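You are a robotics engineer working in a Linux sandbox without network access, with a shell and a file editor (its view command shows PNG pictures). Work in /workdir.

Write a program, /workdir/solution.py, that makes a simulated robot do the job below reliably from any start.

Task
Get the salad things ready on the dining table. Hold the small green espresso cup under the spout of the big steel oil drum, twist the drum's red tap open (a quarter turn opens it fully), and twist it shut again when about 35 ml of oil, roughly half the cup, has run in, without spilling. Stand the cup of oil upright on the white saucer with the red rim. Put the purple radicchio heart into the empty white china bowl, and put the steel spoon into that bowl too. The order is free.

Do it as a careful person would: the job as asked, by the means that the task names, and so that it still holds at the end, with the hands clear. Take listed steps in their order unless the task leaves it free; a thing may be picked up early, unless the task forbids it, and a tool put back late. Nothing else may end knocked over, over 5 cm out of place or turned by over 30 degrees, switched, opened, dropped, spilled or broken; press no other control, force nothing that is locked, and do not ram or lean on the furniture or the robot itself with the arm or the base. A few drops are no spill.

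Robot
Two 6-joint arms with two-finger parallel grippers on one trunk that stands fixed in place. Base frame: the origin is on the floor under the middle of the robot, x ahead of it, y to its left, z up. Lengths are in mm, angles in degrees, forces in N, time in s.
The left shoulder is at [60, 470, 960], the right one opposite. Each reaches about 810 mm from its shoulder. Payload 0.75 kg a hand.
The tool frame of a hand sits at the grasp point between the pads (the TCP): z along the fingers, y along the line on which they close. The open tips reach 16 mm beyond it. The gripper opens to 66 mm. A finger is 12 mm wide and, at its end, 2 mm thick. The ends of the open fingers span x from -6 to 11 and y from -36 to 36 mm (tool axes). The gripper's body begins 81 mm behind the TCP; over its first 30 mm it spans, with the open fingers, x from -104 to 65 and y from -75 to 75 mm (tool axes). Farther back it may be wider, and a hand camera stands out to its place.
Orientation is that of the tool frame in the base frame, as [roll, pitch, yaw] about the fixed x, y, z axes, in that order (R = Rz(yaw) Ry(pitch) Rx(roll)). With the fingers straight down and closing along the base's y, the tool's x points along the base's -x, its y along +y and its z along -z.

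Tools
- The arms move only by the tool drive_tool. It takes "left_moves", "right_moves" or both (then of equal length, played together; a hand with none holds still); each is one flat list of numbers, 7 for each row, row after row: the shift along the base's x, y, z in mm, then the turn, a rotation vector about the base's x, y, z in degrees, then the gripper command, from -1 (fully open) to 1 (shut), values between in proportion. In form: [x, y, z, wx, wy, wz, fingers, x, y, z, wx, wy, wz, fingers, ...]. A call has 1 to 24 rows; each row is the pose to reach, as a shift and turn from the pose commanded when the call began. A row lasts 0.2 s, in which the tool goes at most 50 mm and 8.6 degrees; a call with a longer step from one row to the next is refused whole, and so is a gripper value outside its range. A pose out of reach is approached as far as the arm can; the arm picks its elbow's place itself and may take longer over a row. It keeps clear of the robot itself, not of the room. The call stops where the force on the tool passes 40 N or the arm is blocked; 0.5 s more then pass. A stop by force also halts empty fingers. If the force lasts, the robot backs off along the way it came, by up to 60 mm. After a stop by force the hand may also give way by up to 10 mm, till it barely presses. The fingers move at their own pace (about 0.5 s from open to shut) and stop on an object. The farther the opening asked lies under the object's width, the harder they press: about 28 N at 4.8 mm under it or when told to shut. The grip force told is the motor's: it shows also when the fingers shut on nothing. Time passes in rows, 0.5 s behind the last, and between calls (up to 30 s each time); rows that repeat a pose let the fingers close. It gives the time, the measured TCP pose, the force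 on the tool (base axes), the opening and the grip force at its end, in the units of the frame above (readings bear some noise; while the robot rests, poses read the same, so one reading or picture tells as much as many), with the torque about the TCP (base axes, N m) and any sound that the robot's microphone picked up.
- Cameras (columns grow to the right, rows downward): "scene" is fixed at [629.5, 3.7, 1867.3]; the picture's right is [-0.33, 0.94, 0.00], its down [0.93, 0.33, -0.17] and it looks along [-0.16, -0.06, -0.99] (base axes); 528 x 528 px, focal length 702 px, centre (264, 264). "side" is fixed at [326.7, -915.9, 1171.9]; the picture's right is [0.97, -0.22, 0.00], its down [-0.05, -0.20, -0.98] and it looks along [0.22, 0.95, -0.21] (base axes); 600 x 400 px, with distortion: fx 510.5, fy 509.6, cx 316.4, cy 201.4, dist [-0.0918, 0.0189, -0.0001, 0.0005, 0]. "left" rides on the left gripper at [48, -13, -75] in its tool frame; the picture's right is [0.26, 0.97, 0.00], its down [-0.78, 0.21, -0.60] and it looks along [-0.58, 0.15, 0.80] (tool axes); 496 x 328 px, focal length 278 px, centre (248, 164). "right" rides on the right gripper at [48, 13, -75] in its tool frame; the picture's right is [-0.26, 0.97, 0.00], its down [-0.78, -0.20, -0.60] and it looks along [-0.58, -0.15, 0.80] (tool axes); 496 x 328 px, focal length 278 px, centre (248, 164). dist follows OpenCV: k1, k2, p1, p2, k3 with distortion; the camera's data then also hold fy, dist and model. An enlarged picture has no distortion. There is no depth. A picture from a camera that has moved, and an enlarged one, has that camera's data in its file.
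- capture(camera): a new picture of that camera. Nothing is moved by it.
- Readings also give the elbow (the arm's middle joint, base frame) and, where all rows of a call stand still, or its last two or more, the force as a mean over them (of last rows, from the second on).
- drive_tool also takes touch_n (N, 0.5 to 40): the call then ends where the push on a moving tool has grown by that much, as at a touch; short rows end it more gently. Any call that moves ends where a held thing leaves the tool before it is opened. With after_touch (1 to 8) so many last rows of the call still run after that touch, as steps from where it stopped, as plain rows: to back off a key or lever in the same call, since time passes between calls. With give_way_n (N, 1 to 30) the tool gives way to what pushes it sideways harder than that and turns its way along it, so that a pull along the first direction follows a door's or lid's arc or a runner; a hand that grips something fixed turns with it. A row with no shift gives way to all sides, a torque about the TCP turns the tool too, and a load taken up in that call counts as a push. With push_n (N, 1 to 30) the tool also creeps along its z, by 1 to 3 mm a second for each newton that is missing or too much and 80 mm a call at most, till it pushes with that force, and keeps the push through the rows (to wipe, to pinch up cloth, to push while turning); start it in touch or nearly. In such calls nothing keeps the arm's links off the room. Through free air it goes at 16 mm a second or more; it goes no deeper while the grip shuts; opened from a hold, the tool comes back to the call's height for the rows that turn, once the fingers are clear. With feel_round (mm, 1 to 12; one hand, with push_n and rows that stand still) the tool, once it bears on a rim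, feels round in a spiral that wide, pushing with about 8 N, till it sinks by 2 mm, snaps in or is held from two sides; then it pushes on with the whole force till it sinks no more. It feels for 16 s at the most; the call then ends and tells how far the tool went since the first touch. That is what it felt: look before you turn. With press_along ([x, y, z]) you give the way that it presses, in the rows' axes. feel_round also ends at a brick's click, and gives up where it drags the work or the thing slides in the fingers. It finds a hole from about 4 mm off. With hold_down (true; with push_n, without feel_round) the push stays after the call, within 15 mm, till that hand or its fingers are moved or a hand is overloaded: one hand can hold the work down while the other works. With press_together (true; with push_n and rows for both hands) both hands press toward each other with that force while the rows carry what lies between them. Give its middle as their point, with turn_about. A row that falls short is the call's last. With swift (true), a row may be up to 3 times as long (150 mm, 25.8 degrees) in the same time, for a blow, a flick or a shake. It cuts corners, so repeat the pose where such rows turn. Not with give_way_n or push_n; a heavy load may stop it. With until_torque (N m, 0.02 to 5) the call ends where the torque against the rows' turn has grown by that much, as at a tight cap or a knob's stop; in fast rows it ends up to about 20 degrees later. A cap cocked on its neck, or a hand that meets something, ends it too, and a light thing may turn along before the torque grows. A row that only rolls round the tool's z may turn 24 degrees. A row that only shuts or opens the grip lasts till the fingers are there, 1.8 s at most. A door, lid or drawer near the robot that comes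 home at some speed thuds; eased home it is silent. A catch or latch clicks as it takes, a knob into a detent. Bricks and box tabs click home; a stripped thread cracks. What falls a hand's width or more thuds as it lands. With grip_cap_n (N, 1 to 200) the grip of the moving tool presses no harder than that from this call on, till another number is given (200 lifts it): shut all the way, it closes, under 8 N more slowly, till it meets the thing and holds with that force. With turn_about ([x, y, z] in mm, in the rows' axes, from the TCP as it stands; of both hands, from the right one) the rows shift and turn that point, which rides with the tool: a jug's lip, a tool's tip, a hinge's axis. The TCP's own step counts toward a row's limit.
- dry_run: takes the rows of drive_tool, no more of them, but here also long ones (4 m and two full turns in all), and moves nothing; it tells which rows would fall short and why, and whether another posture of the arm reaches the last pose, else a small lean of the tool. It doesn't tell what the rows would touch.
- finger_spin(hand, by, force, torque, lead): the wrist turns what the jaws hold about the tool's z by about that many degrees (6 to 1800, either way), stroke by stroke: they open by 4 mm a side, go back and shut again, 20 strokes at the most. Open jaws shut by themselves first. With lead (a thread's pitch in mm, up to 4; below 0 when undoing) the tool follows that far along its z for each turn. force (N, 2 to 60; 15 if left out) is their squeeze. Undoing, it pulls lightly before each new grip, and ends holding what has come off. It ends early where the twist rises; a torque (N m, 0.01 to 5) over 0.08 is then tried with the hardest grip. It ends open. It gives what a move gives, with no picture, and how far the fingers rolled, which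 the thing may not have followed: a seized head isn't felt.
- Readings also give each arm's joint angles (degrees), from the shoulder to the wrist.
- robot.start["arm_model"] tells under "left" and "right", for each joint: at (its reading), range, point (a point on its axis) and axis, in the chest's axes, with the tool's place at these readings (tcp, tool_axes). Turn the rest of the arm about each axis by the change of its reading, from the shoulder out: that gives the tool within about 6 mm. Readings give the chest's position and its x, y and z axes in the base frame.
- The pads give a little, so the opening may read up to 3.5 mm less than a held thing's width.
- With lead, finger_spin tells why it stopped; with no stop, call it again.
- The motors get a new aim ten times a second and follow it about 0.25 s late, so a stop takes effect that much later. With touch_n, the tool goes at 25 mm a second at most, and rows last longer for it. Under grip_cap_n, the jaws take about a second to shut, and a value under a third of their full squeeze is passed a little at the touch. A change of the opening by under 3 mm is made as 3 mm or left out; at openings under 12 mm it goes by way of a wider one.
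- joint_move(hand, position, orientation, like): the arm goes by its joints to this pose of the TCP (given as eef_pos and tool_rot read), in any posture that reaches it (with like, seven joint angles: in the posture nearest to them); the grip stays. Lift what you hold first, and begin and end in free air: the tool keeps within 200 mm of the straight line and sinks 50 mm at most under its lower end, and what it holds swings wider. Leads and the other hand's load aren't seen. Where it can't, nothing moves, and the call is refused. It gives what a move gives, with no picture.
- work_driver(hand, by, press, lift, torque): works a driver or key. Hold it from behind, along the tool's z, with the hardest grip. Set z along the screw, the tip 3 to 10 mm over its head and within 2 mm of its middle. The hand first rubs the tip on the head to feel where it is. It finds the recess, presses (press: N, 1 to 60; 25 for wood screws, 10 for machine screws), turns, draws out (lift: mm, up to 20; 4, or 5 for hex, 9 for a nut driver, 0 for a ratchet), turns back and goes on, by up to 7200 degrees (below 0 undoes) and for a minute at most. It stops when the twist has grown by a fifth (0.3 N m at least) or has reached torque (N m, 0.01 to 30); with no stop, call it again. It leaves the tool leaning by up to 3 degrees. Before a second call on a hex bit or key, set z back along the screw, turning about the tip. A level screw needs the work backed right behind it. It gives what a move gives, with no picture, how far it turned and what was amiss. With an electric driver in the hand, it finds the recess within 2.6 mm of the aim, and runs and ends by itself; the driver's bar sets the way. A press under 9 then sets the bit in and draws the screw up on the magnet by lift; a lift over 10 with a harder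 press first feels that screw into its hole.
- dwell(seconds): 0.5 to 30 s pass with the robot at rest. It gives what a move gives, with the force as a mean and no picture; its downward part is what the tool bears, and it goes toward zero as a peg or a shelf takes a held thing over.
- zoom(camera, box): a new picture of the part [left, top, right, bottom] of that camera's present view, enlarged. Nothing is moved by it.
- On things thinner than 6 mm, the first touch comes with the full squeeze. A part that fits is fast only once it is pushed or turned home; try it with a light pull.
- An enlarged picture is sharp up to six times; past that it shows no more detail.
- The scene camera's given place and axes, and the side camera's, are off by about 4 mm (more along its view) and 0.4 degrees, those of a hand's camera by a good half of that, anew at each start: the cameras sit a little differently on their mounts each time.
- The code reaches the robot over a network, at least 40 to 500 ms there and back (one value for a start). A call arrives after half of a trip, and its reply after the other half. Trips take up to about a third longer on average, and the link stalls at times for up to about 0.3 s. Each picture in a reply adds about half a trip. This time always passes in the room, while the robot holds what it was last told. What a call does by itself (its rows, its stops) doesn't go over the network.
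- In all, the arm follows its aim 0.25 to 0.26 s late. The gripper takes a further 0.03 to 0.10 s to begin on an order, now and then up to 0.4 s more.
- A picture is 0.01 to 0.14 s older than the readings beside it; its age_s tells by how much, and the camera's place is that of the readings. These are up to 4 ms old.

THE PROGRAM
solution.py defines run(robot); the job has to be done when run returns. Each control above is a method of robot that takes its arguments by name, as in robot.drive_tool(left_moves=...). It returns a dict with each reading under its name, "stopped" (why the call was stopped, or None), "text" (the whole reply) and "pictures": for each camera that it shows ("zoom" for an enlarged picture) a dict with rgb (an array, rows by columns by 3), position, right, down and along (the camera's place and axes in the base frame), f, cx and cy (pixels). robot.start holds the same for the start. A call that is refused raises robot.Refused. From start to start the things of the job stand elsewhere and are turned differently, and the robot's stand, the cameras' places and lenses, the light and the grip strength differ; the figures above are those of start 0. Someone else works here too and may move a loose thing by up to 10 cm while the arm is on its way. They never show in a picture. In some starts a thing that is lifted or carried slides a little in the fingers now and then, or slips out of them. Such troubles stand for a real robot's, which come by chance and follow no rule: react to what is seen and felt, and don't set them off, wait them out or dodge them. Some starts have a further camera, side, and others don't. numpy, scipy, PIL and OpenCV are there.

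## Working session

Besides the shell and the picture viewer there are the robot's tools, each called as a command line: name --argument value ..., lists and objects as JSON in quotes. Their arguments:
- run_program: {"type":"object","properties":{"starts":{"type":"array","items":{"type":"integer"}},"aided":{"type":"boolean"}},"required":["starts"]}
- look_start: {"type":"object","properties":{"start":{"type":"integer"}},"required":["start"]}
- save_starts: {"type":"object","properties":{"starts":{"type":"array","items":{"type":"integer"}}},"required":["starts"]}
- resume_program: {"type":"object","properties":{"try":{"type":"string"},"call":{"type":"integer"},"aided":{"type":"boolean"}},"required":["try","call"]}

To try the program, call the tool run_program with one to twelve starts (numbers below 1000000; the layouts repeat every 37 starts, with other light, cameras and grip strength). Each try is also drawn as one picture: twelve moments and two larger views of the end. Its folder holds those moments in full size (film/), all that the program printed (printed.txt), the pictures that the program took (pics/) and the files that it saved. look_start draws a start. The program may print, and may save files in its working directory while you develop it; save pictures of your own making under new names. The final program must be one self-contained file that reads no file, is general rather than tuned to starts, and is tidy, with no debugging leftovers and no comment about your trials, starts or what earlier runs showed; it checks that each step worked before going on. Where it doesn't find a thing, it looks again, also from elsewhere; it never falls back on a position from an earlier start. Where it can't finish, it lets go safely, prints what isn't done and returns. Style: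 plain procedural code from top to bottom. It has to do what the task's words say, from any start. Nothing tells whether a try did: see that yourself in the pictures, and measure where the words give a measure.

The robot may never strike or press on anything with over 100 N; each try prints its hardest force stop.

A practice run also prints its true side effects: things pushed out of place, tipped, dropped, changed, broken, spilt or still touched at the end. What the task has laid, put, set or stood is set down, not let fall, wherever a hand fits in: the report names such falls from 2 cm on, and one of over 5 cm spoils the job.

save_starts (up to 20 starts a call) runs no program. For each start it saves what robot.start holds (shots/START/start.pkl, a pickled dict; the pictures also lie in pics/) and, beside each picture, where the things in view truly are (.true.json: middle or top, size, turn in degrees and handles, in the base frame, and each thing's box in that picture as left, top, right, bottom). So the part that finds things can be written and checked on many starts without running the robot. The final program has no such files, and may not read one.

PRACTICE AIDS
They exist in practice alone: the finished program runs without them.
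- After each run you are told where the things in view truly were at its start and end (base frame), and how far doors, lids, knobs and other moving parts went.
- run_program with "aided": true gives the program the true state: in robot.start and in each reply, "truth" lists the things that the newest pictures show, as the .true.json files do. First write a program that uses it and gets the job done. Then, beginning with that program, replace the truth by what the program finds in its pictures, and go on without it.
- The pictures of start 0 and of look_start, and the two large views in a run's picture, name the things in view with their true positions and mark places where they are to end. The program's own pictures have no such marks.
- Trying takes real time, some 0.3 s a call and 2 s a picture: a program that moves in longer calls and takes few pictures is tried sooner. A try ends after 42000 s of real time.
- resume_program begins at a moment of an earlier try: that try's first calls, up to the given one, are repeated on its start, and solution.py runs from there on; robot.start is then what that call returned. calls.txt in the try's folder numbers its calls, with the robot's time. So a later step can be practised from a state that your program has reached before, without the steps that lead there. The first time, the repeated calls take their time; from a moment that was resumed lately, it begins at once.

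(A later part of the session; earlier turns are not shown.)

View /workdir/pics/m.png

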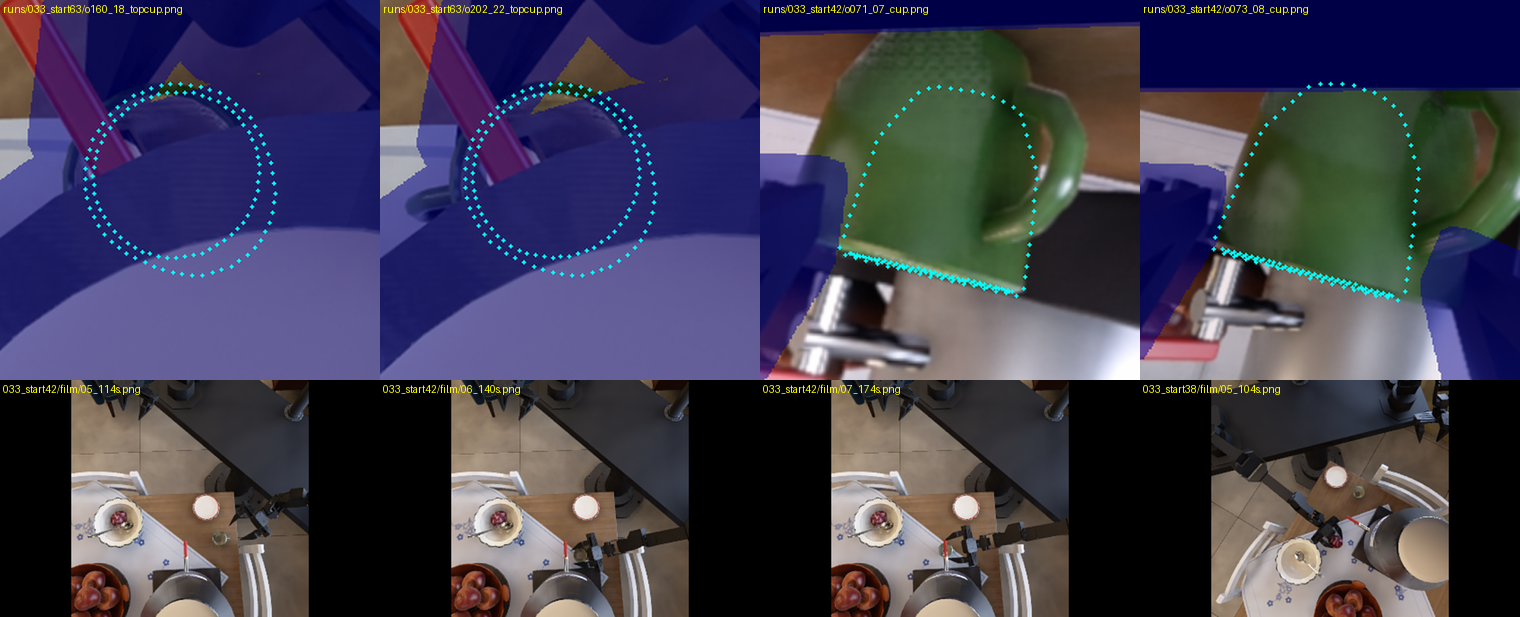

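```bash
cd /workdir && wc -l src/*.py && cat src/a_motion.py
```

```text
  318 src/a_motion.py
  252 src/b_vision.py
  113 src/c_plan.py
  247 src/d_handle.py
  353 src/e_oil.py
   43 src/f_run.py
 1326 total
"""Put the radicchio and the spoon into the bowl, fill the cup at the oil tap and stand it on the saucer.

Lengths are in mm and angles in degrees. A thing's pose is [x, y, z, yaw, tilt about x, tilt about y].
"""
import cv2
import numpy as np
from scipy.optimize import differential_evolution, least_squares
from scipy.signal import fftconvolve
from scipy.spatial.transform import Rotation

UP = np.array([0.0, 0.0, 1.0])
TABLE = 790.0
SHOULDER = {"left": np.array([60.0, 470.0, 960.0]), "right": np.array([60.0, -470.0, 960.0])}
MIRROR = {"left": -1.0, "right": 1.0}
UPPER_ARM, FOREARM, WRIST, ELBOW_KINK = 305.85, 300.0, 199.7, 11.23
DEAD_BAND = np.array([0.11, 1.15, 0.0, 0.3, 0.2, 0.14, 0.2])
USUAL_SAG = np.array([0.0, 1.5, 0.0, 0.45, 0.0, 0.1, 0.0])
SAG_SPREAD = np.array([0.1, 0.6, 0.0, 0.3, 0.0, 0.2, 0.0])
PARKED = np.array([10.0, -30.0, 0.0, 125.0, 0.0, 50.0, 0.0])
JOINT_LIMITS = np.array([174.0, 69.8, 0.0, 177.0, 174.0, 104.0, 174.0])
WIDE = 66.0
NOTHING = np.zeros((0, 3))

arms = {}
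things = {}


class Unfinished(Exception):
    """A step that could not be done."""


# Geometry

def unit(v):
    v = np.asarray(v, float)
    return v / np.maximum(np.linalg.norm(v, axis=-1, keepdims=True), 1e-9)


def length(v):
    return np.linalg.norm(v, axis=-1)


def dot(a, b):
    return np.sum(a * b, axis=-1)


def turn(rotation_vector):
    return Rotation.from_rotvec(rotation_vector, degrees=True).as_matrix()


def turn_of(matrix):
    return Rotation.from_matrix(matrix).as_rotvec(degrees=True)


def euler(order, *angles):
    angles = np.stack(np.broadcast_arrays(*angles), -1).astype(float)
    matrices = Rotation.from_euler(order, angles.reshape(-1, len(order)), degrees=True).as_matrix()
    return matrices.reshape(angles.shape[:-1] + (3, 3))


def level(heading):
    h = np.radians(heading)
    return np.stack([np.cos(h), np.sin(h), np.zeros_like(h)], -1)


def heading_of(v):
    return np.degrees(np.arctan2(v[..., 1], v[..., 0]))


def wrap(angle):
    return (angle + 180.0) % 360.0 - 180.0


def grid(*values):
    return np.stack(np.meshgrid(*values, indexing="ij"), -1).reshape(-1, len(values)).astype(float)


def ring(radius, z, count=36):
    return radius * level(np.arange(count) * 360.0 / count) + z * UP


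def axes_of(x):
    return turn([x[4], x[5], 0]) @ turn([0, 0, x[3]])


def placed(points, x):
    return np.asarray(points, float) @ axes_of(x).T + x[:3]


def local(points, x):
    return (points - x[:3]) @ axes_of(x)


def upright(point, yaw=0.0):
    return np.r_[point, yaw, 0.0, 0.0]


def spread(points, origin, axes):
    return origin[..., None, :] + points @ np.swapaxes(axes, -1, -2)


def tool_axes(heading, dip, roll=0.0):
    """Tool frames whose fingers point along a heading and dip below level; at roll 0 the camera is underneath."""
    return euler("ZYZ", heading, 90.0 + np.asarray(dip), roll)


# Arms

def arm_pose(hand, q):
    q = np.moveaxis(q, -1, 0)
    side = MIRROR[hand]
    upper, fore = (euler("ZY", side * q[0], q[1] + bend) for bend in (ELBOW_KINK, q[3]))
    axes = fore @ euler("ZYZ", side * q[4], q[5], side * q[6])
    return SHOULDER[hand] + UPPER_ARM * upper[..., 2] + FOREARM * fore[..., 2] + WRIST * axes[..., 2], axes


def reach_with(hand, point, wrist, hand_length=WRIST):
    """Joint angles that put the tool on a point with the given wrist angles; too far away leaves the elbow straight."""
    side, to = MIRROR[hand], point - SHOULDER[hand]
    x, y, z = np.moveaxis(FOREARM * UP + hand_length * euler("ZY", side * wrist[..., 0], wrist[..., 1])[..., 2], -1, 0)
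    out, link = np.sqrt(np.maximum(length(to[..., :2]) ** 2 - y ** 2, 1.0)), np.hypot(x, z)
    bend = np.arccos(np.clip((out ** 2 + to[..., 2] ** 2 - UPPER_ARM ** 2 - link ** 2) / (2 * UPPER_ARM * link), -1, 1))
    lean = np.arctan2(out, to[..., 2]) - np.arctan2(link * np.sin(bend), UPPER_ARM + link * np.cos(bend))
    upper = np.stack([side * (heading_of(to) - np.degrees(np.arctan2(y, out))), np.degrees(lean) - ELBOW_KINK, 0 * lean,
                      np.degrees(bend - np.arctan2(x, z)) + ELBOW_KINK], -1)
    return np.concatenate([upper, np.broadcast_to(wrist, upper.shape[:-1] + (3,))], -1)


def wrist_angles(hand, inner, twist):
    """With a twist of the forearm: the wrist angles nearest to a tool frame in the forearm's, and how far they miss."""
    inner = euler("Z", -MIRROR[hand] * twist) @ inner
    pitch, roll = np.arctan2(inner[..., 0, 2], inner[..., 2, 2]), np.arctan2(inner[..., 1, 0], inner[..., 1, 1])
    return np.stack([twist, np.degrees(pitch), MIRROR[hand] * np.degrees(roll)], -1), np.degrees(np.abs(inner[..., 1, 2]))


def arm_joints(hand, tcp, axes):
    """Joint angles for tool poses, with the wrist wound up as little as may be."""
    q = reach_with(hand, tcp - WRIST * axes[..., 2], np.zeros(3), 0.0)
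    inner = np.swapaxes(arm_pose(hand, q)[1], -1, -2) @ axes
    twist = MIRROR[hand] * heading_of(inner[..., 2])
    one, other = (wrist_angles(hand, inner, wrap(twist + by))[0] for by in (0.0, 180.0))
    q[..., 4:] = np.where(np.abs(one[..., :1]) + np.abs(one[..., 2:]) > 180, other, one)
    return q


def nearest_joints(hand, tcp, axes, like):
    """Joint angles for a tool pose near like; the orientation gives a little rather than spin a straight wrist."""
    inner = arm_pose(hand, arm_joints(hand, tcp, axes) * [1, 1, 1, 1, 0, 0, 0])[1].T @ axes
    wrists, miss = wrist_angles(hand, inner, np.arange(-172.0, 172.1, 0.25))
    twist, pitch, roll = wrists.T
    roll = like[4] + like[6] - twist + wrap(twist + roll - like[4] - like[6])
    cost = (miss ** 2 + np.maximum(np.abs(roll) - 172, 0) ** 2 + (0.012 * twist) ** 2 + (0.012 * roll) ** 2
            + ((twist - like[4]) * (0.015 + 0.1 * np.abs(np.sin(np.radians(pitch))))) ** 2)
    return reach_with(hand, tcp, np.c_[twist, pitch, roll.clip(-172, 172)][cost.argmin()])


def joint_room(q):
    """Degrees left before the nearest joint limit; the elbow's is where the arm is nearly straight."""
    q = np.moveaxis(q, -1, 0)
    return np.min([69.5 - q[1], (q[3] - 24) / 2.5, (170 - np.abs(q[4])) / 3, (100 - np.abs(q[5])) / 3,
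                   (170 - np.abs(q[6])) / 3], 0)


def take_readings(reply):
    for hand, arm in arms.items():
        arm["tcp"] = np.array(reply[hand + "_eef_pos"], float)
        arm["axes"] = Rotation.from_euler("xyz", reply[hand + "_tool_rot"], degrees=True).as_matrix()
        arm["joints"] = np.array(reply[hand + "_joint angles"], float)
        arm["gap"] = reply[hand + "_finger_gap"]


def pose(hand):
    return arms[hand]["tcp"], arms[hand]["axes"]


def short_steps(hand, before, aim):
    """Joint angles on the way to an aim, no farther apart than a row can go."""
    (a, from_axes), (b, to_axes) = arm_pose(hand, before), arm_pose(hand, aim)
    if length(b - a) < 46 and length(turn_of(to_axes @ from_axes.T)) < 7.3 and np.abs(aim - before).max() < 14:
        return [aim]
    middle = (before + aim) / 2
    return short_steps(hand, before, middle) + short_steps(hand, middle, aim)


def swing_to(robot, hand, q):
    """Let the robot itself go to joint angles; this also settles what it takes to be its commanded pose."""
    tcp, axes = arm_pose(hand, q)
    orientation = Rotation.from_matrix(axes).as_euler("xyz", degrees=True)
    try:
        reply = robot.joint_move(hand=hand, position=tcp.tolist(), orientation=orientation.tolist(), like=q.tolist())
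    except robot.Refused:
        return
    take_readings(reply)
    arms[hand]["aim"] = arms[hand]["joints"] - arms[hand]["sag"] if reply["stopped"] else q


def drive(robot, hand, aims, widths=None, **options):
    """Command joint angles and finger openings, one set a row, in as few calls as may be; false when cut short."""
    arm = arms[hand]
    aims = np.clip(aims, -JOINT_LIMITS, JOINT_LIMITS)
    widths = np.broadcast_to(arm["width"] if widths is None else widths, len(aims))
    steps = [(q, width) for before, aim, width in zip([arm["aim"], *aims], aims, widths)
             for q in short_steps(hand, before, aim)]
    while steps:
        tcp, axes = arm_pose(hand, arm["aim"])
        rows = []
        while steps and len(rows) < 24 and (not rows or length(rows[-1][3:6]) < 70):
            aim, width = steps.pop(0)
            row_tcp, row_axes = arm_pose(hand, aim)
            rows.append(np.r_[row_tcp - tcp, turn_of(row_axes @ axes.T), np.clip(1 - 2 * width / WIDE, -1, 1)])
        reply = robot.drive_tool(**{hand + "_moves": np.ravel(rows).tolist()}, **options)
        take_readings(reply)
        arm.update(aim=aim, width=width)
        astray = "out of reach" in reply["text"] or np.abs(aim - arm["joints"]).max() > 60
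        if reply["stopped"] or astray:
            arm["aim"] = arm["joints"] - arm["sag"]
            if "left the tool" in (reply["stopped"] or ""):
                arm["load"] = NOTHING
            if not reply["stopped"]:
                swing_to(robot, hand, arm["aim"])
            return False
    return True


def follow(robot, hand, path, widths=None, free=True):
    """Go through joint angles, leading each joint by its friction and its sag; the sag is learnt in free air."""
    arm = arms[hand]
    first = last = arm["joints"]
    lead = np.clip(arm["aim"] + arm["sag"] - first, -DEAD_BAND, DEAD_BAND)
    aims = []
    for q in path:
        lead = np.clip(lead + 25 * (q - last), -DEAD_BAND, DEAD_BAND)
        aims.append(q + lead - arm["sag"])
        last = q
    if not drive(robot, hand, aims, widths):
        return False
    if free:
        behind = arm["aim"] - arm["joints"]
        sliding = (np.abs(lead) == DEAD_BAND) & ((arm["joints"] - first) * np.sign(lead) > 0.1)
        lead = np.where(sliding, lead, np.clip(behind + arm["sag"], -DEAD_BAND, DEAD_BAND))
        arm["sag"] = np.clip(0.4 * arm["sag"] + 0.6 * (lead - behind), USUAL_SAG - SAG_SPREAD, USUAL_SAG + SAG_SPREAD)
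    return True


def eased(count):
    t = np.arange(1, count + 2)[:, None].clip(max=count) / count
    return t * t * (3 - 2 * t)


def line(hand, tcp, axes, step):
    """Joint angles along a straight line towards a tool pose, at most step mm apart, as far as the arm reaches."""
    start, start_axes = pose(hand)
    first = arms[hand]["joints"]
    stops = np.linspace(tcp, start, 60)
    ends = arm_joints(hand, stops, axes)
    tcp = stops[np.argmax((ends[:, 1] < 70.0) & (ends[:, 3] > 22))]
    change = nearest_joints(hand, tcp, axes, first) - first
    swing = max(length(turn_of(axes @ start_axes.T)), abs(change[4]) / 3)
    t = eased(int(1.5 * max(length(tcp - start) / step, swing / min(6.0, step / 2.5))) + 2)
    return reach_with(hand, start + t * (tcp - start), (first + t * change)[:, 4:])


def one_by_one(robot, hand, q):
    """Go some way towards joint angles with shoulder and elbow in turn, the one that lifts the hand first."""
    arm = arms[hand]
    change = (q - arm["joints"]) * min(1.0, 14.0 / max(np.abs(q - arm["joints"])[[1, 3]].max(), 1.0))
    lifting = np.eye(7)[1 if change[1] < change[3] else 3]
    for part in (change * lifting, change * (1 - lifting)):
        drive(robot, hand, [arm["joints"] - arm["sag"]])
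        follow(robot, hand, arm["joints"] + eased(14) * part, free=False)


def persist(robot, hand, plan, width=None, free=True):
    """Follow a path that is planned for a pace, the fingers keeping step if a new opening is given.

    Joint friction reads as a force, most of all when shoulder and elbow of a stretched arm move together. So a
    move that is stopped is tried again more slowly, and then with one of these joints at a time.
    """
    arm = arms[hand]
    for pace in (1.0, 0.4, 0.3, 0.3):
        path = plan(pace)
        widths = None if width is None else arm["width"] + eased(len(path) - 1)[:, 0] * (width - arm["width"])
        if follow(robot, hand, path, widths, free):
            return True
        if pace < 1.0 and min(arm["joints"][3], path[-1][3]) < 45:
            one_by_one(robot, hand, path[-1])
    return False


def move(robot, hand, tcp, axes=None, step=25.0, width=None, free=True):
    axes = arms[hand]["axes"] if axes is None else axes
    return persist(robot, hand, lambda pace: line(hand, tcp, axes, step * pace), width, free)


def trim_height(robot, hand, z):
    """Set the tool's height with the elbow alone, which has far less friction than the shoulder."""
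    arm, elbow = arms[hand], np.eye(7)[3]
    for _ in range(4):
        if abs(z - arm["tcp"][2]) < 1.3:
            return
        rise = arm_pose(hand, arm["joints"] + elbow)[0][2] - arm["tcp"][2]
        follow(robot, hand, [arm["joints"] + elbow * (z - arm["tcp"][2]) / rise] * 2)


def swivel(robot, hand, q, offsets, width=None):
    """Swing the arm from q about its base alone, which keeps its height, through offsets to its left, one a row.

    Gives the offset that the tool has reached.
    """
    out = arm_pose(hand, q)[0] - SHOULDER[hand]
    per_degree = np.radians(length(out[:2]))
    drive(robot, hand, q - arms[hand]["sag"] + np.outer(offsets, np.eye(7)[0]) * MIRROR[hand] / per_degree, width)
    return (heading_of(arms[hand]["tcp"] - SHOULDER[hand]) - heading_of(out)) * per_degree


def set_fingers(robot, hand, width, rows=4, **options):
    drive(robot, hand, [arms[hand]["aim"]] * rows, width, **options)
    return arms[hand]["gap"]
```

```bash
cd /workdir && cat src/b_vision.py
```

```text
# Seeing

def solid_of(profile):
    return np.vstack([ring(radius, z) for radius, z in profile])


def rounded_box(xs, half_width, half_height):
    return np.vstack([grid((xs[0] + a, xs[1] - a), (b - half_width, half_width - b), (c - half_height, half_height - c))
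                      for a, b, c in 1.5 * (1 - np.eye(3))])


CUP_BODY = solid_of([(16.5, -26), (24.3, -10.4), (26.2, 7), (27.4, 24.5), (26.3, 26)])
CUP_MOUTH = ring(24.8, 25.3)
RADICCHIO_RADII = np.array([37.0, 29.5, 27.0])
RADICCHIO = solid_of([(np.cos(a), np.sin(a)) for a in np.linspace(-1.5, 1.5, 13)]) * RADICCHIO_RADII
SPOON_HEAD = ring(1, 0) * [31.5, 19.5, 0] + [63, 0, 5]
SPOON_HANDLE = np.array([[x, side * half, z] for side in (-1, 1)
                         for x, half, z in ((-94, 2, -7), (-88, 6, -6), (-26, 4.5, -1), (26, 2.7, 6))])
LEVER = rounded_box((-6, 53), 6, 6)
DRUM = np.vstack([grid((-330, -60), (-135, 135), (-114, -64)), ring(131, 235) - [193, 0, 0]])

# For each thing: the height of its origin, the shade that sets it off, the yaws to try, the share of its outline
# that must be seen, how far its yaw and tilt may be fitted, and its convex parts. A part's sign says whether it has
# more or less of that shade than what is around it.
MODELS = {
    "lever": dict(z=TABLE + 114, shade="red", yaws=range(140, 310, 6), sure=0.8, loose=(10, 1), parts=[(LEVER, 1)]),
    "bowl": dict(z=TABLE + 74, shade="light", yaws=[0], sure=0.6, loose=(0.1, 3), slack=2.0,
                 parts=[(ring(95, 0), 1), (ring(100, 0), -1)]),
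    "saucer": dict(z=TABLE + 13, shade="red", yaws=[0], sure=0.6, loose=(0.1, 3),
                   parts=[(ring(55.5, 0), 1), (ring(51, 0), -1)]),
    "radicchio": dict(z=TABLE + 26, shade="purple", yaws=range(0, 180, 20), sure=0.7, loose=(1, 0.1), slack=2.0,
                      parts=[(RADICCHIO, 1)]),
    "cup": dict(z=TABLE + 26, shade="green", yaws=[0], sure=0.6, loose=(0.1, 4), parts=[(CUP_BODY, 1), (CUP_MOUTH, -1)]),
    "spoon": dict(z=TABLE + 9, shade="any", yaws=range(0, 360, 3), sure=0.72, loose=(10, 0.1),
                  parts=[(SPOON_HEAD, 1), (SPOON_HANDLE, 1)]),
}
CUP_RIM = dict(shade="green", loose=(0.1, 6), slack=0.7, parts=[(CUP_MOUTH, -1), (ring(27.6, 24.8), 1)])


def project(picture, points):
    d = points - picture["position"]
    depth = np.maximum(d @ picture["along"], 1.0)
    return (picture["cx"] + 1j * picture["cy"]) + picture["f"] * (d @ picture["right"] + 1j * (d @ picture["down"])) / depth


def sample(image, pixels):
    """An image's values at pixels, which are given as column + 1j * row."""
    at = (pixels - 0.5 - 0.5j).reshape(len(pixels), -1).astype(np.complex64)
    return cv2.remap(image.astype(np.float32), at.real, at.imag, cv2.INTER_LINEAR).reshape(pixels.shape + image.shape[2:])


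def hull_of(pixels):
    return cv2.convexHull(np.c_[pixels.real, pixels.imag].astype(np.float32), returnPoints=False)[:, 0]


def behind(picture, points, margin=0.0):
    """The pixels that a convex body covers; the margin is an angle in radians."""
    pixels = project(picture, points)
    corners = pixels[hull_of(pixels)]
    free = np.ones(picture["rgb"].shape[:2], np.uint8)
    cv2.fillConvexPoly(free, np.clip(np.c_[corners.real, corners.imag], -9999, 9999).astype(np.int32), 0)
    return cv2.distanceTransform(free, cv2.DIST_L2, 3) <= margin * picture["f"]


def facing(picture, centre, radius, grain, along=None):
    """The picture redrawn around a point, at grain mm a pixel, looking at that point or along a given direction."""
    along = unit(centre - picture["position"]) if along is None else along
    right = unit(picture["right"] - along * (picture["right"] @ along))
    size = int(2 * radius / grain)
    view = dict(position=picture["position"], along=along, right=right, down=np.cross(along, right),
                f=(centre - picture["position"]) @ along / grain, cx=0.0, cy=0.0)
    middle = size * (0.5 + 0.5j) - project(view, centre)
    view.update(cx=middle.real, cy=middle.imag)
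    rows, columns = np.mgrid[:size, :size] + 0.5
    rays = along * view["f"] + (columns - view["cx"])[..., None] * right + (rows - view["cy"])[..., None] * view["down"]
    source = project(picture, picture["position"] + rays)
    blur = max(0.5 * picture["f"] / view["f"], 0.4)
    view["rgb"] = sample(cv2.GaussianBlur(picture["rgb"].astype(np.float32), (0, 0), blur), source)
    view["seen"] = cv2.erode(sample(picture["seen"], source), np.ones((5, 5))) > 0.99
    return view


def redness(rgb):
    """Well above zero for red, well below for green, near zero for wood, cloth, china and steel."""
    return (rgb @ [1.0, -2.0, 1.0]) / (cv2.GaussianBlur(rgb.sum(-1), (0, 0), 6.0) + 30.0)


def purpleness(rgb):
    return np.clip(np.minimum(rgb @ [1.0, -1.0, 0.0], rgb @ [0.5, -2.5, 2.0]) / (rgb.sum(-1) + 60.0), 0.0, 0.07) * 12


def edges(view, shade, blur):
    """Edge strength, up to 1, and direction as complex numbers; for any shade the direction is doubled."""
    rgb = view["rgb"]
    layers = {"red": 6 * redness(rgb), "green": 9 * np.maximum(-redness(rgb), -0.02), "purple": purpleness(rgb),
              "light": 2 * np.log(rgb.mean(-1) + 20), "any": np.log(rgb + 20)}[shade]
    down, right = np.gradient(np.atleast_3d(cv2.GaussianBlur(layers, (0, 0), blur)), axis=(0, 1))
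    slope = (right + 1j * down) * blur / 0.12
    slope = (slope ** 2).sum(-1) if shade == "any" else slope[..., 0] * np.abs(slope[..., 0])
    return view["seen"] * slope / (np.abs(slope) + 1)


def contour(view, model, x, count=60):
    """Points of the model's outline in its own frame, with their normals in the picture and the edges they expect."""
    points, normals, signs = [], [], []
    for part, sign in model["parts"]:
        corners = part[hull_of(project(view, placed(part, x)))]
        corners = np.vstack([corners, corners[:1]])
        sides = np.diff(project(view, placed(corners, x)))
        run = np.r_[0, np.cumsum(np.abs(sides))]
        at = (np.arange(count) + 0.5) * run[-1] / count
        points.append(np.stack([np.interp(at, run, column) for column in corners.T], -1))
        normals.append(np.exp(1j * np.angle(-1j * sides))[np.searchsorted(run, at) - 1])
        signs.append(np.full(count, -sign))
    normals = np.concatenate(normals)
    return np.vstack(points), normals, normals ** 2 if model["shade"] == "any" else normals * np.concatenate(signs)


def size_of(model):
    return max(length(part).max() for part, _ in model["parts"])


def search(picture, model, guesses, reach, grain, along=None):
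    """Slide the outline of each guessed pose across the picture by up to reach; the pose that fits best."""
    view = facing(picture, guesses[0][:3], reach + size_of(model) + 10, grain, along)
    field = edges(view, model["shade"], 1.0).astype(np.complex64)
    half = int(1.2 * size_of(model) / grain) + 2
    rows, columns = np.indices(field.shape)
    best = (-1.0, guesses[0])
    for x in guesses:
        points, _, expected = contour(view, model, x)
        origin = project(view, x[:3])
        offsets = project(view, placed(points, x)) - origin
        kernel = np.zeros((2 * half + 1,) * 2, np.complex64)
        np.add.at(kernel, tuple(half - np.round([offsets.imag, offsets.real]).astype(int).clip(-half, half)), expected.conj())
        shifts = (columns + 1j * rows + 0.5 + 0.5j - origin) * ((x[:3] - view["position"]) @ view["along"]) / view["f"]
        scores = np.where(np.abs(shifts) <= reach, fftconvolve(field, kernel, "same").real / len(points), -1)
        shift = shifts.flat[scores.argmax()]
        if scores.max() > best[0]:
            best = (scores.max(), np.r_[x[:3] + shift.real * view["right"] + shift.imag * view["down"], x[3:]])
    return best[1]


def fit(picture, model, x, guess, doubt, grain=0.5):
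    """Draw the outline onto the nearest edges; gives the pose and the share of the outline that edges confirm."""
    view = facing(picture, x[:3], size_of(model) + 15, grain)
    field = edges(view, model["shade"], 1.4)
    slack = model.get("slack", 1.0)
    for reach in (4.0, 2.5, 1.5, 1.2):
        points, normals, expected = contour(view, model, x)
        offsets = np.arange(-reach * slack, reach * slack + 0.01, 0.1) / grain
        pixels = project(view, placed(points, x))[:, None] + offsets * normals[:, None]
        found = sample(np.dstack([field.real, field.imag]), pixels) @ [1, 1j]
        strength = (found * expected.conj()[:, None]).real
        weights = np.maximum(strength / (1.001 - np.abs(found)), 0) ** 3 + 1e-9
        targets = (pixels * weights).sum(1) / weights.sum(1)
        clear = strength.max(1) > 0.25

        def residuals(trial):
            off = ((project(view, placed(points, trial)) - targets) / normals).real * grain / (0.3 * reach * slack)
            return np.r_[clear * np.sign(off) * np.sqrt(np.log1p(off ** 2)), (trial - guess) / doubt]

        x = least_squares(residuals, x, x_scale=doubt, max_nfev=12).x
    seen = sample(view["seen"], project(view, placed(points, x))) > 0.5
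    return x, clear.sum() / max(seen.sum(), 0.45 * len(seen))


def find_on_table(picture, name, centre, reach, grain):
    """An upright thing at the height of a point and within reach of it, in a picture from above."""
    model = MODELS[name]
    guesses = [upright(centre[:3], yaw) for yaw in model["yaws"]]
    x = search(picture, model, guesses, reach, grain, -UP)
    return fit(picture, model, x, x, [5, 5, 0.1, 10, 0.1, 0.1])


def find_near(picture, model, guess, reach):
    """A thing that a hand camera sees near where it is expected; a shiny one shows no true size, so its height is kept."""
    yaw, tilt = model["loose"]
    shiny = model["shade"] == "any"
    turns = range(-3 * int(yaw / 3), int(yaw) + 1, 3)
    sight = unit(guess[:3] - picture["position"])
    depths = [0] if shiny else reach / 5 * np.array([0, -1, 1, -2, 2, -3, 3])
    guesses = [guess + np.r_[sight * depth, by, 0, 0] for depth in depths for by in turns]
    x = search(picture, model, guesses, reach, 1.2, -UP if shiny else None)
    return fit(picture, model, x, np.r_[x[:4], guess[4:]], [10, 10, 0.1 if shiny else 10, yaw, tilt, tilt])


def handle_yaw(picture, cup):
    yaws = np.arange(0.0, 360.0, 3.0)
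    points = np.stack([cup[:3] + radius * level(yaws) + z * UP for radius, z in ((38, 18), (42, 16), (46, 12))])
    view = facing(picture, cup[:3], 60.0, 0.7)
    return yaws[sample(redness(view["rgb"]), project(view, points)).sum(0).argmin()]


def look(robot, camera, centre=None, radius=None, whole=None):
    """A new picture, or an enlarged one of a ball of space in a whole picture; what hands or drum cover is unseen."""
    if centre is None:
        picture = robot.capture(camera=camera)["pictures"][camera]
    else:
        whole = whole or robot.start["pictures"][camera]
        rows, columns = whole["rgb"].shape[:2]
        half = min(whole["f"] * radius / ((centre - whole["position"]) @ whole["along"]), rows / 2, columns / 2)
        middle = project(whole, centre)
        middle = np.clip([middle.real, middle.imag], half, [columns - half, rows - half])
        picture = robot.zoom(camera=camera, box=np.r_[middle - half, middle + half].astype(int).tolist())["pictures"]["zoom"]
    picture = {key: np.asarray(picture[key]) for key in ("rgb", "position", "right", "down", "along", "f", "cx", "cy")}
    if camera == "scene":
        parts = [spread(part, arm["tcp"] - arm["bias"][0], arm["axes"]) for arm in arms.values() for part in hand_parts(arm["gap"])]
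        parts += [placed(DRUM, things["lever"])] if "lever" in things else []
        covers = [behind(picture, part, 0.006) for part in parts if centre is None or part[:, 2].max() > centre[2]]
    else:
        covers = [behind(picture, spread(part, *pose(camera)), 0.03) for part in hand_parts(arms[camera]["gap"])[:2]]
    picture["seen"] = ~np.any(covers, 0)
    return picture


def table_space():
    """Corners of the space over the table in front of the drum; until the tap is found, of all the arms can reach."""
    if "lever" in things:
        return placed(grid((-70, 310), (-250, 480), (-114, -60)), things["lever"])
    return grid((250, 900), (-350, 350), (TABLE, TABLE + 120))


def search_table(picture, name):
    """Places of a thing in a picture of the table, the likeliest first, each with its quality."""
    taken = [placed(DRUM if other == "lever" else MODELS[other]["parts"][0][0], things[other]) for other in things]
    seen = picture["seen"] & behind(picture, table_space())
    middle = np.r_[table_space().mean(0)[:2], MODELS[name]["z"]]
    for _ in range(3):
        seen &= ~np.any([behind(picture, points, 0.005) for points in taken], 0)
        x, quality = find_on_table(dict(picture, seen=seen), name, middle, 400.0, 1.6)
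        taken = [placed(MODELS[name]["parts"][0][0], x)]
        yield x, quality


def from_above(robot, name, guess):
    """A thing's pose, if the scene camera shows it near a guess."""
    size = size_of(MODELS[name])
    picture = look(robot, "scene", guess[:3], 1.7 * size + 10)
    x, quality = find_on_table(picture, name, guess, 0.7 * size, 1.0)
    if quality < MODELS[name]["sure"]:
        return None
    return upright(x[:3], handle_yaw(picture, x) if name == "cup" else x[3])


def seen_from_above(robot, name, guess):
    x = from_above(robot, name, guess)
    if x is not None:
        things[name] = x
    return x is not None
```

```bash
cd /workdir && cat src/c_plan.py src/d_handle.py
```

```text
# Planning

ROOMY = 20.0

# The hand behind its fingers, as ranges of x, y and z in the tool frame: rails, cameras and wrist.
HAND_BODY = [((-35, 32), (-74, 74), (-96, -88)), ((-22, 22), (-74, 74), (-88, -66)), ((44, 65), (-25, 25), (-94, -72)),
             ((-107, -57), (-23, 23), (-135, -95)), ((-30, 28), (-35, 35), (-220, -96))]

# Obstacles, as ranges of x, y and z and a corner radius in each thing's own frame. The tap's frame also holds
# what stands around it: pipe, spout, drum, block, fruit bowl and two chair backs.
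BLOCKS = {
    "cup": [((-28, 28), (-28, 28), (-26, 26), 28), ((20, 50), (-5, 5), (-16, 21), 4)],
    "saucer": [((-58, 58), (-58, 58), (-13, 2), 58)],
    "radicchio": [((-35, 35), (-28, 28), (-26, 24), 28)],
    "spoon": [((-94, 31), (-6, 6), (-9, 6), 5), ((31, 95), (-20, 20), (-9, 8), 19)],
    "bowl": [((-101, 101), (-101, 101), (-74, 4), 101)],
    "lever": [((-65, 53), (-8, 8), (-14, 6), 0), ((-65, 12), (-9, 9), (-32, -14), 0), ((-7, 7), (-7, 7), (-52, -32), 7),
              ((-325, -61), (-132, 132), (-114, 326), 132), ((-330, -58), (-136, 136), (-114, -63), 0),
              ((-325, 25), (180, 530), (-114, 106), 175), ((-380, 38), (-320, -262), (-900, -12), 0),
              ((322, 385), (190, 600), (-900, -30), 0)],
}
BOWL_WALL = [(0, -67), (40, -67), (62, -52), (72, -34), (80, -7), (100, 3)]


def hand_parts(width):
    """The hand as blocks of eight corners in the tool frame, the two fingers first."""
    tip, middle, root = (grid(xs, np.add(ys, width / 2), [z]) for xs, ys, z in
                         (((-7, 8), (0, 3), 16), ((-29, 27), (7, 24), -45), ((-22, 22), (7, 25), -66)))
    fingers = [np.vstack(ends) * [1, side, 1] for ends in ((tip, middle), (middle, root)) for side in (1, -1)]
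    return fingers + [grid(*ranges) for ranges in HAND_BODY]


def hand_points(width):
    points = []
    for corners in hand_parts(width):
        block = corners.reshape(2, 2, 2, 3)
        for _ in range(3):
            block = np.moveaxis(np.linspace(*block, int(length(block[1] - block[0]).max() / 22) + 2), 0, 2)
        points.append(block.reshape(-1, 3))
    return np.vstack(points)


def corner_distance(a, b):
    return np.sqrt(np.maximum(a, 0) ** 2 + np.maximum(b, 0) ** 2) + np.minimum(np.maximum(a, b), 0)


def distances_to(name, points):
    """Signed distances from points to each block of a thing."""
    p = np.moveaxis(local(points, things[name]), -1, 0).astype(np.float32, order="C")
    distances = []
    for *ranges, radius in BLOCKS[name]:
        x, y, z = (np.abs(at - (low + high) / 2) - (high - low) / 2 for at, (low, high) in zip(p, ranges))
        distances.append(corner_distance(corner_distance(x + radius, y + radius) - radius, z))
    if name == "bowl":
        out = np.hypot(p[0], p[1])
        over = [((p[2] - z0) * (r1 - r0) - (out - r0) * (z1 - z0)) / float(np.hypot(r1 - r0, z1 - z0))
                for (r0, z0), (r1, z1) in zip(BOWL_WALL, BOWL_WALL[1:])]
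        distances = [np.max([distances[0], np.min(over[:-1], 0), over[-1]], 0)]
    return distances


def clearances(points, skip=()):
    """How near a cloud of points comes to the table and to each obstacle."""
    distances = [d for name in things if name not in skip for d in distances_to(name, points)]
    return np.array([d.min(-1) for d in [points[..., 2] - TABLE, *distances]])


def crowding(points, skip=(), room=ROOMY):
    return np.sum(np.maximum(room - clearances(points, skip), 0) ** 2, 0)


def strain(hand, tcp, axes):
    """Zero for a pose well within the arm's reach; it rises steeply to about 700 at the limit, and on beyond it."""
    q = arm_joints(hand, tcp, axes)
    excess = np.maximum(6 - joint_room(q), 0) + length(arm_pose(hand, q)[0] - tcp) / 3
    return 6 * excess ** 2 + 0.4 * excess ** 4


def best_of(cost, bounds):
    found = differential_evolution(lambda x: cost(*x), bounds, strategy="randtobest1bin", popsize=20, maxiter=70, tol=0.0,
                                   recombination=0.9, seed=0, polish=False, vectorized=True, updating="deferred")
    return found.x, found.fun


def way_out(axes):
    """The direction in which a hand backs away: between straight up and back along its fingers."""
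    return unit(UP - axes[..., 2])


def arc_to(hand, q, pace):
    """A path by the joints that leans the arm back on the way, as far as it takes to pass over things."""
    arm = arms[hand]
    points = np.vstack([hand_points(arm["gap"]), arm["load"]])
    t = eased(int(max(length(arm_pose(hand, q)[0] - arm["tcp"]) / 22, np.abs(q - arm["joints"]).max() / 4) / pace) + 4)
    for lean in range(0, 40, 5):
        path = arm["joints"] + t * (q - arm["joints"]) - np.sin(np.pi * t) * [0, lean, 0, 0, 0, 0, 0]
        room = clearances(spread(points, *arm_pose(hand, np.vstack([arm["joints"], path]))))
        if np.all(room.min(1) > np.minimum(room[:, [0, -1]].min(1) - 3, 30)):
            break
    return path


def travel(robot, hand, q):
    return persist(robot, hand, lambda pace: arc_to(hand, q, pace))


def park(robot, hand):
    if np.abs(arms[hand]["joints"] - PARKED).max() > 6:
        travel(robot, hand, PARKED)
        arms[hand]["sag"] = USUAL_SAG
        swing_to(robot, hand, PARKED)


# Handling

LOOKOUTS = (("right", 45.0), ("right", 22.0), ("left", -48.0))
SPOON = np.vstack([SPOON_HEAD[::4] + [0, 0, 3], [[63, 0, -4]], np.linspace([26, 0, 6], [-94, 0, -7], 13)])

# The grip force, the least and the most opening of a good hold, and the shape that the hand then carries.
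# A spoon that rolls onto its edge is held well, though the fingers then read as shut.
HOLDS = {"spoon": (20.0, -5.0, 12.0, SPOON), "radicchio": (6.0, 42.0, 64.5, RADICCHIO[::5]),
         "cup": (15.0, 46.0, 58.0, CUP_BODY[::3])}


def holding(hand):
    arm = arms[hand]
    return len(arm["load"]) > 0 and arm["gap"] > arm["held_gap"] - 18


def find(robot, name):
    """Look for a thing where it last was, then all over the table: from above, and failing that from the hands."""
    last = things.pop(name, None)
    if last is not None and seen_from_above(robot, name, last):
        return
    free = [hand for hand in arms if not holding(hand)]
    for hand in free:
        park(robot, hand)
    if any(seen_from_above(robot, name, x) for x, _ in search_table(look(robot, "scene"), name)):
        return
    for hand, heading in [lookout for lookout in LOOKOUTS if lookout[0] in free]:
        travel(robot, hand, arm_joints(hand, SHOULDER[hand] + 430 * level(heading) + 50 * UP, tool_axes(heading, 90.0)))
        picture = look(robot, hand)
        x, quality = next(search_table(picture, name))
        park(robot, hand)
        if seen_from_above(robot, name, x):
            return
        if quality > MODELS[name]["sure"]:
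            things[name] = upright(x[:3], handle_yaw(picture, x) if name == "cup" else x[3])
            return
    raise Unfinished(f"the {name} was not found")


def carried(tcp, axes, before, after):
    """A tool pose moved along with a thing."""
    return placed(local(tcp, before), after), axes_of(after) @ axes_of(before).T @ axes


def back_away(robot, hand, by):
    tcp, axes = pose(hand)
    return move(robot, hand, tcp + by * way_out(axes), free=False)


def view_pose(tcp, axes, x, z, pitch=0.0):
    """A pose from which to look at a grasp: pitched about the closing line, with the grasp point at x, z in its frame."""
    axes = axes @ euler("Y", pitch)
    return tcp - axes @ [x, 0, z], axes


def close_in(robot, hand, name, tcp, axes, views):
    """Look at a thing from each view in turn; gives the planned grasp as the arm must read it."""
    seen = things[name]
    first, first_axes = view_pose(tcp, axes, *views[0])
    travel(robot, hand, arm_joints(hand, first + 45 * way_out(first_axes), first_axes))
    for view, reach in zip(views, (45.0, 15.0)):
        if not move(robot, hand, *view_pose(*carried(tcp, axes, things[name], seen), *view), width=WIDE):
            return None
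        seen, quality = find_near(look(robot, hand), MODELS[name], seen, reach)
        if quality < 0.55:
            return None
    return carried(tcp, axes, things[name], seen)


def touch_down(robot, hand, depth):
    """Sink by up to depth until the hand, or what it holds, bears on something; then ease off."""
    tcp, axes = pose(hand)
    for sunk in np.arange(8.0, depth + 8.0, 6.0):
        before = arms[hand]["tcp"][2]
        moved = follow(robot, hand, line(hand, tcp - sunk * UP, axes, 3.0), free=False)
        if not moved or (sunk > 8 and arms[hand]["tcp"][2] > max(tcp[2] - sunk + 5.5, before - 2.5)):
            follow(robot, hand, [arms[hand]["joints"]] * 2, free=False)
            return True
    return False


def grip(robot, hand, name, tcp, axes):
    """Shut the fingers on a thing at a planned grasp; if the opening fits, it becomes the hand's load."""
    arm = arms[hand]
    force, least, most, shape = HOLDS[name]
    if not least < set_fingers(robot, hand, 0.0, 8, grip_cap_n=force) < most:
        return False
    arm.update(load=(placed(shape, things.pop(name)) - tcp) @ axes, held_gap=arm["gap"],
               bias=(arm["tcp"] - tcp, axes.T @ arm["axes"]))
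    return True


def as_read(hand, tcp, axes):
    """What the arm must read to be at a true pose, going by what it read when it gripped its load."""
    shift, twist = arms[hand]["bias"]
    return tcp + shift, axes @ twist


def let_go(robot, hand, width=WIDE, by=70.0):
    set_fingers(robot, hand, width)
    arms[hand]["load"] = NOTHING
    back_away(robot, hand, by)


def put_down(robot, hand):
    """Set down what the hand still holds, where it is, and take the hand away."""
    if holding(hand):
        touch_down(robot, hand, 250.0)
    let_go(robot, hand)
    park(robot, hand)


# The spoon and the radicchio

SPOON_OPENING = 34.0
SPOON_VIEW = (-78.0, 105.0)


def radicchio_grasp():
    """The radicchio barely fits between the fingers, and it pops out unless their tips get past its middle."""
    radicchio = things["radicchio"]

    def grasp(heading, dip, roll, short, high):
        axes = tool_axes(heading, dip, roll)
        return radicchio[:3] - short[..., None] * axes[..., 2] + high[..., None] * UP, axes

    def cost(heading, dip, roll, short, high):
        tcp, axes = grasp(heading, dip, roll, short, high)
        width = 2 * length(axes[..., 1] @ axes_of(radicchio) * RADICCHIO_RADII)
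        crowd = sum(crowding(spread(hand_points(WIDE), tcp - back * axes[..., 2], axes), ["radicchio"], 15.0)
                    for back in (0, 50))
        return (crowd + strain("right", tcp - 0.5 * short[..., None] * axes[..., 2], axes)
                + 25 * np.maximum(width - 59.5, 0) ** 2 + 4 * short ** 2 + 4 * high ** 2 + 0.02 * (roll ** 2 + (dip - 60) ** 2))

    bearing = heading_of(radicchio[:3] - SHOULDER["right"])
    return grasp(*best_of(cost, [(bearing - 60, bearing + 60), (20, 80), (-40, 40), (0, 16), (0, 8)])[0])


def pick_radicchio(robot):
    tcp, axes = radicchio_grasp()
    goal = close_in(robot, "right", "radicchio", tcp, axes, [(-8, 58), (-3, 26)])
    return goal and move(robot, "right", *goal, step=8.0, free=False) and grip(robot, "right", "radicchio", tcp, axes)


def spoon_grasp():
    spoon = things["spoon"]

    def grasp(along, lean, sideways, flip):
        axes = euler("ZXY", spoon[3] + 180.0 * (flip > 0), sideways, 180 + lean)
        return placed([0, 0, 4], spoon) + along[..., None] * level(spoon[3]) - 5 * axes[..., 2], axes

    def cost(along, lean, sideways, flip):
        tcp, axes = grasp(along, lean, sideways, flip)
        return (crowding(spread(hand_points(SPOON_OPENING), tcp, axes), ["spoon"]) + strain("right", tcp + 30 * UP, axes)
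                + strain("right", tcp + 10 * unit((tcp - SHOULDER["right"]) * [1, 1, 0]), axes)
                + strain("right", *view_pose(tcp, axes, *SPOON_VIEW)) + (along + 4) ** 2 + 0.1 * lean ** 2 + 0.3 * sideways ** 2
                + 0.003 * np.abs(arm_joints("right", tcp, axes)[..., 6]) ** 2)

    return grasp(*best_of(cost, [(-30, 10), (-45, 45), (-35, 35), (-1, 1)])[0])


def spoon_view(tcp, axes):
    """The camera looks down as steeply as the reach allows: at a grazing angle it misjudges the distance."""
    pitches = np.arange(0.0, 55.0, 2.0)
    tcps, frames = view_pose(tcp, axes, *SPOON_VIEW, pitches)
    cost = (strain("right", tcps + 45 * way_out(frames), frames) + crowding(spread(hand_points(WIDE), tcps, frames))
            + 500 * np.maximum(frames[:, 2] @ [-0.6, 0, 0.8], -0.9))
    return (*SPOON_VIEW, pitches[cost.argmin()])


def pick_spoon(robot):
    """The fingertips go down to the table, and stay there as they close even if the hand leans to one side."""
    tcp, axes = spoon_grasp()
    goal = close_in(robot, "right", "spoon", tcp, axes, [spoon_view(tcp, axes)])
    return (goal and move(robot, "right", goal[0] + 35 * UP, goal[1], width=SPOON_OPENING)
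            and move(robot, "right", goal[0] + 10 * UP, goal[1], step=10.0, free=False) and touch_down(robot, "right", 32.0)
            and move(robot, "right", pose("right")[0] - 9 * abs(axes[2, 1]) * UP, width=SPOON_OPENING - 18, free=False)
            and grip(robot, "right", "spoon", tcp, axes))


def place_in_bowl(name, width):
    """The pose that holds the load lowest in the bowl, its heavy end first, with the hand clear of everything."""
    load, bowl = arms["right"]["load"], things["bowl"]
    next_grasp = things["radicchio"][:2] - 70 * unit(things["radicchio"][:2] - SHOULDER["right"][:2]) if "radicchio" in things else np.inf

    def release(heading, dip, roll, x, y, z):
        axes = tool_axes(heading, dip, roll)
        return bowl[:3] + np.stack([x, y, z], -1) - axes @ load.mean(0), axes

    def cost(heading, dip, roll, x, y, z):
        tcp, axes = release(heading, dip, roll, x, y, z)
        held = spread(load, tcp, axes)
        return (4 * crowding(spread(hand_points(width), tcp, axes), room=13.0) + strain("right", *as_read("right", tcp, axes))
                + 20 * crowding(held, room=3.0) + 10 * crowding(held + 25 * way_out(axes)[:, None], room=5.0)
                + 0.1 * (x ** 2 + y ** 2) + 0.002 * roll ** 2 + 0.4 * (z + 54) ** 2 + 6 * z
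                + 0.1 * np.maximum(160 - length(held[:, -1, :2] - next_grasp), 0) ** 2
                + 3 * held[:, :10, 2].mean(-1) * (name == "spoon"))

    bearing = heading_of(bowl[:3] - SHOULDER["right"])
    return release(*best_of(cost, [(bearing - 50, bearing + 50), (15, 90), (-170, 170), (-55, 55), (-55, 55), (-65, 15)])[0])


def lower_into_bowl(robot, name, width):
    """Carry the load over the bowl, make sure that the bowl is still there, and lower the load into it."""
    for _ in range(3):
        if not (back_away(robot, "right", 60.0) and holding("right")):
            return False
        bowl = things["bowl"]
        tcp, axes = as_read("right", *place_in_bowl(name, width))
        if not (travel(robot, "right", arm_joints("right", tcp + 85 * way_out(axes), axes)) and holding("right")):
            return False
        find(robot, "bowl")
        if length(things["bowl"][:3] - bowl[:3]) < 8:
            arrived = move(robot, "right", tcp + 20 * UP, axes, step=12.0, free=False)
            touch_down(robot, "right", 18.0)
            return arrived
    return False


def lies_in_bowl(robot, name):
    find(robot, "bowl")
    bowl, model = things["bowl"], MODELS[name]
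    picture = look(robot, "scene", bowl[:3], 170.0)
    slopes, sunk = ((10, 22, 34), 24) if name == "spoon" else ((0,), 40)
    guesses = [np.r_[bowl[:3] - sunk * UP, yaw, slope * level(yaw + 90)[:2]] for yaw in model["yaws"] for slope in slopes]
    x = search(picture, model, guesses, 70.0, 1.2, -UP)
    x, quality = fit(picture, model, x, x, [5, 5, 0.1, 10, 5, 5])
    if quality < 0.6 or length(placed(model["parts"][0][0].mean(0), x)[:2] - bowl[:2]) > 70:
        return False
    things[name] = x
    return True


def put_in_bowl(robot, name):
    pick, width = (pick_spoon, SPOON_OPENING) if name == "spoon" else (pick_radicchio, WIDE)
    for _ in range(5):
        find(robot, name)
        picked = pick(robot)
        if picked and not lower_into_bowl(robot, name, width) and holding("right"):
            touch_down(robot, "right", 250.0)
        let_go(robot, "right", width, 85.0)
        park(robot, "right")
        if picked and lies_in_bowl(robot, name):
            return
    raise Unfinished(f"the {name} could not be held")
```

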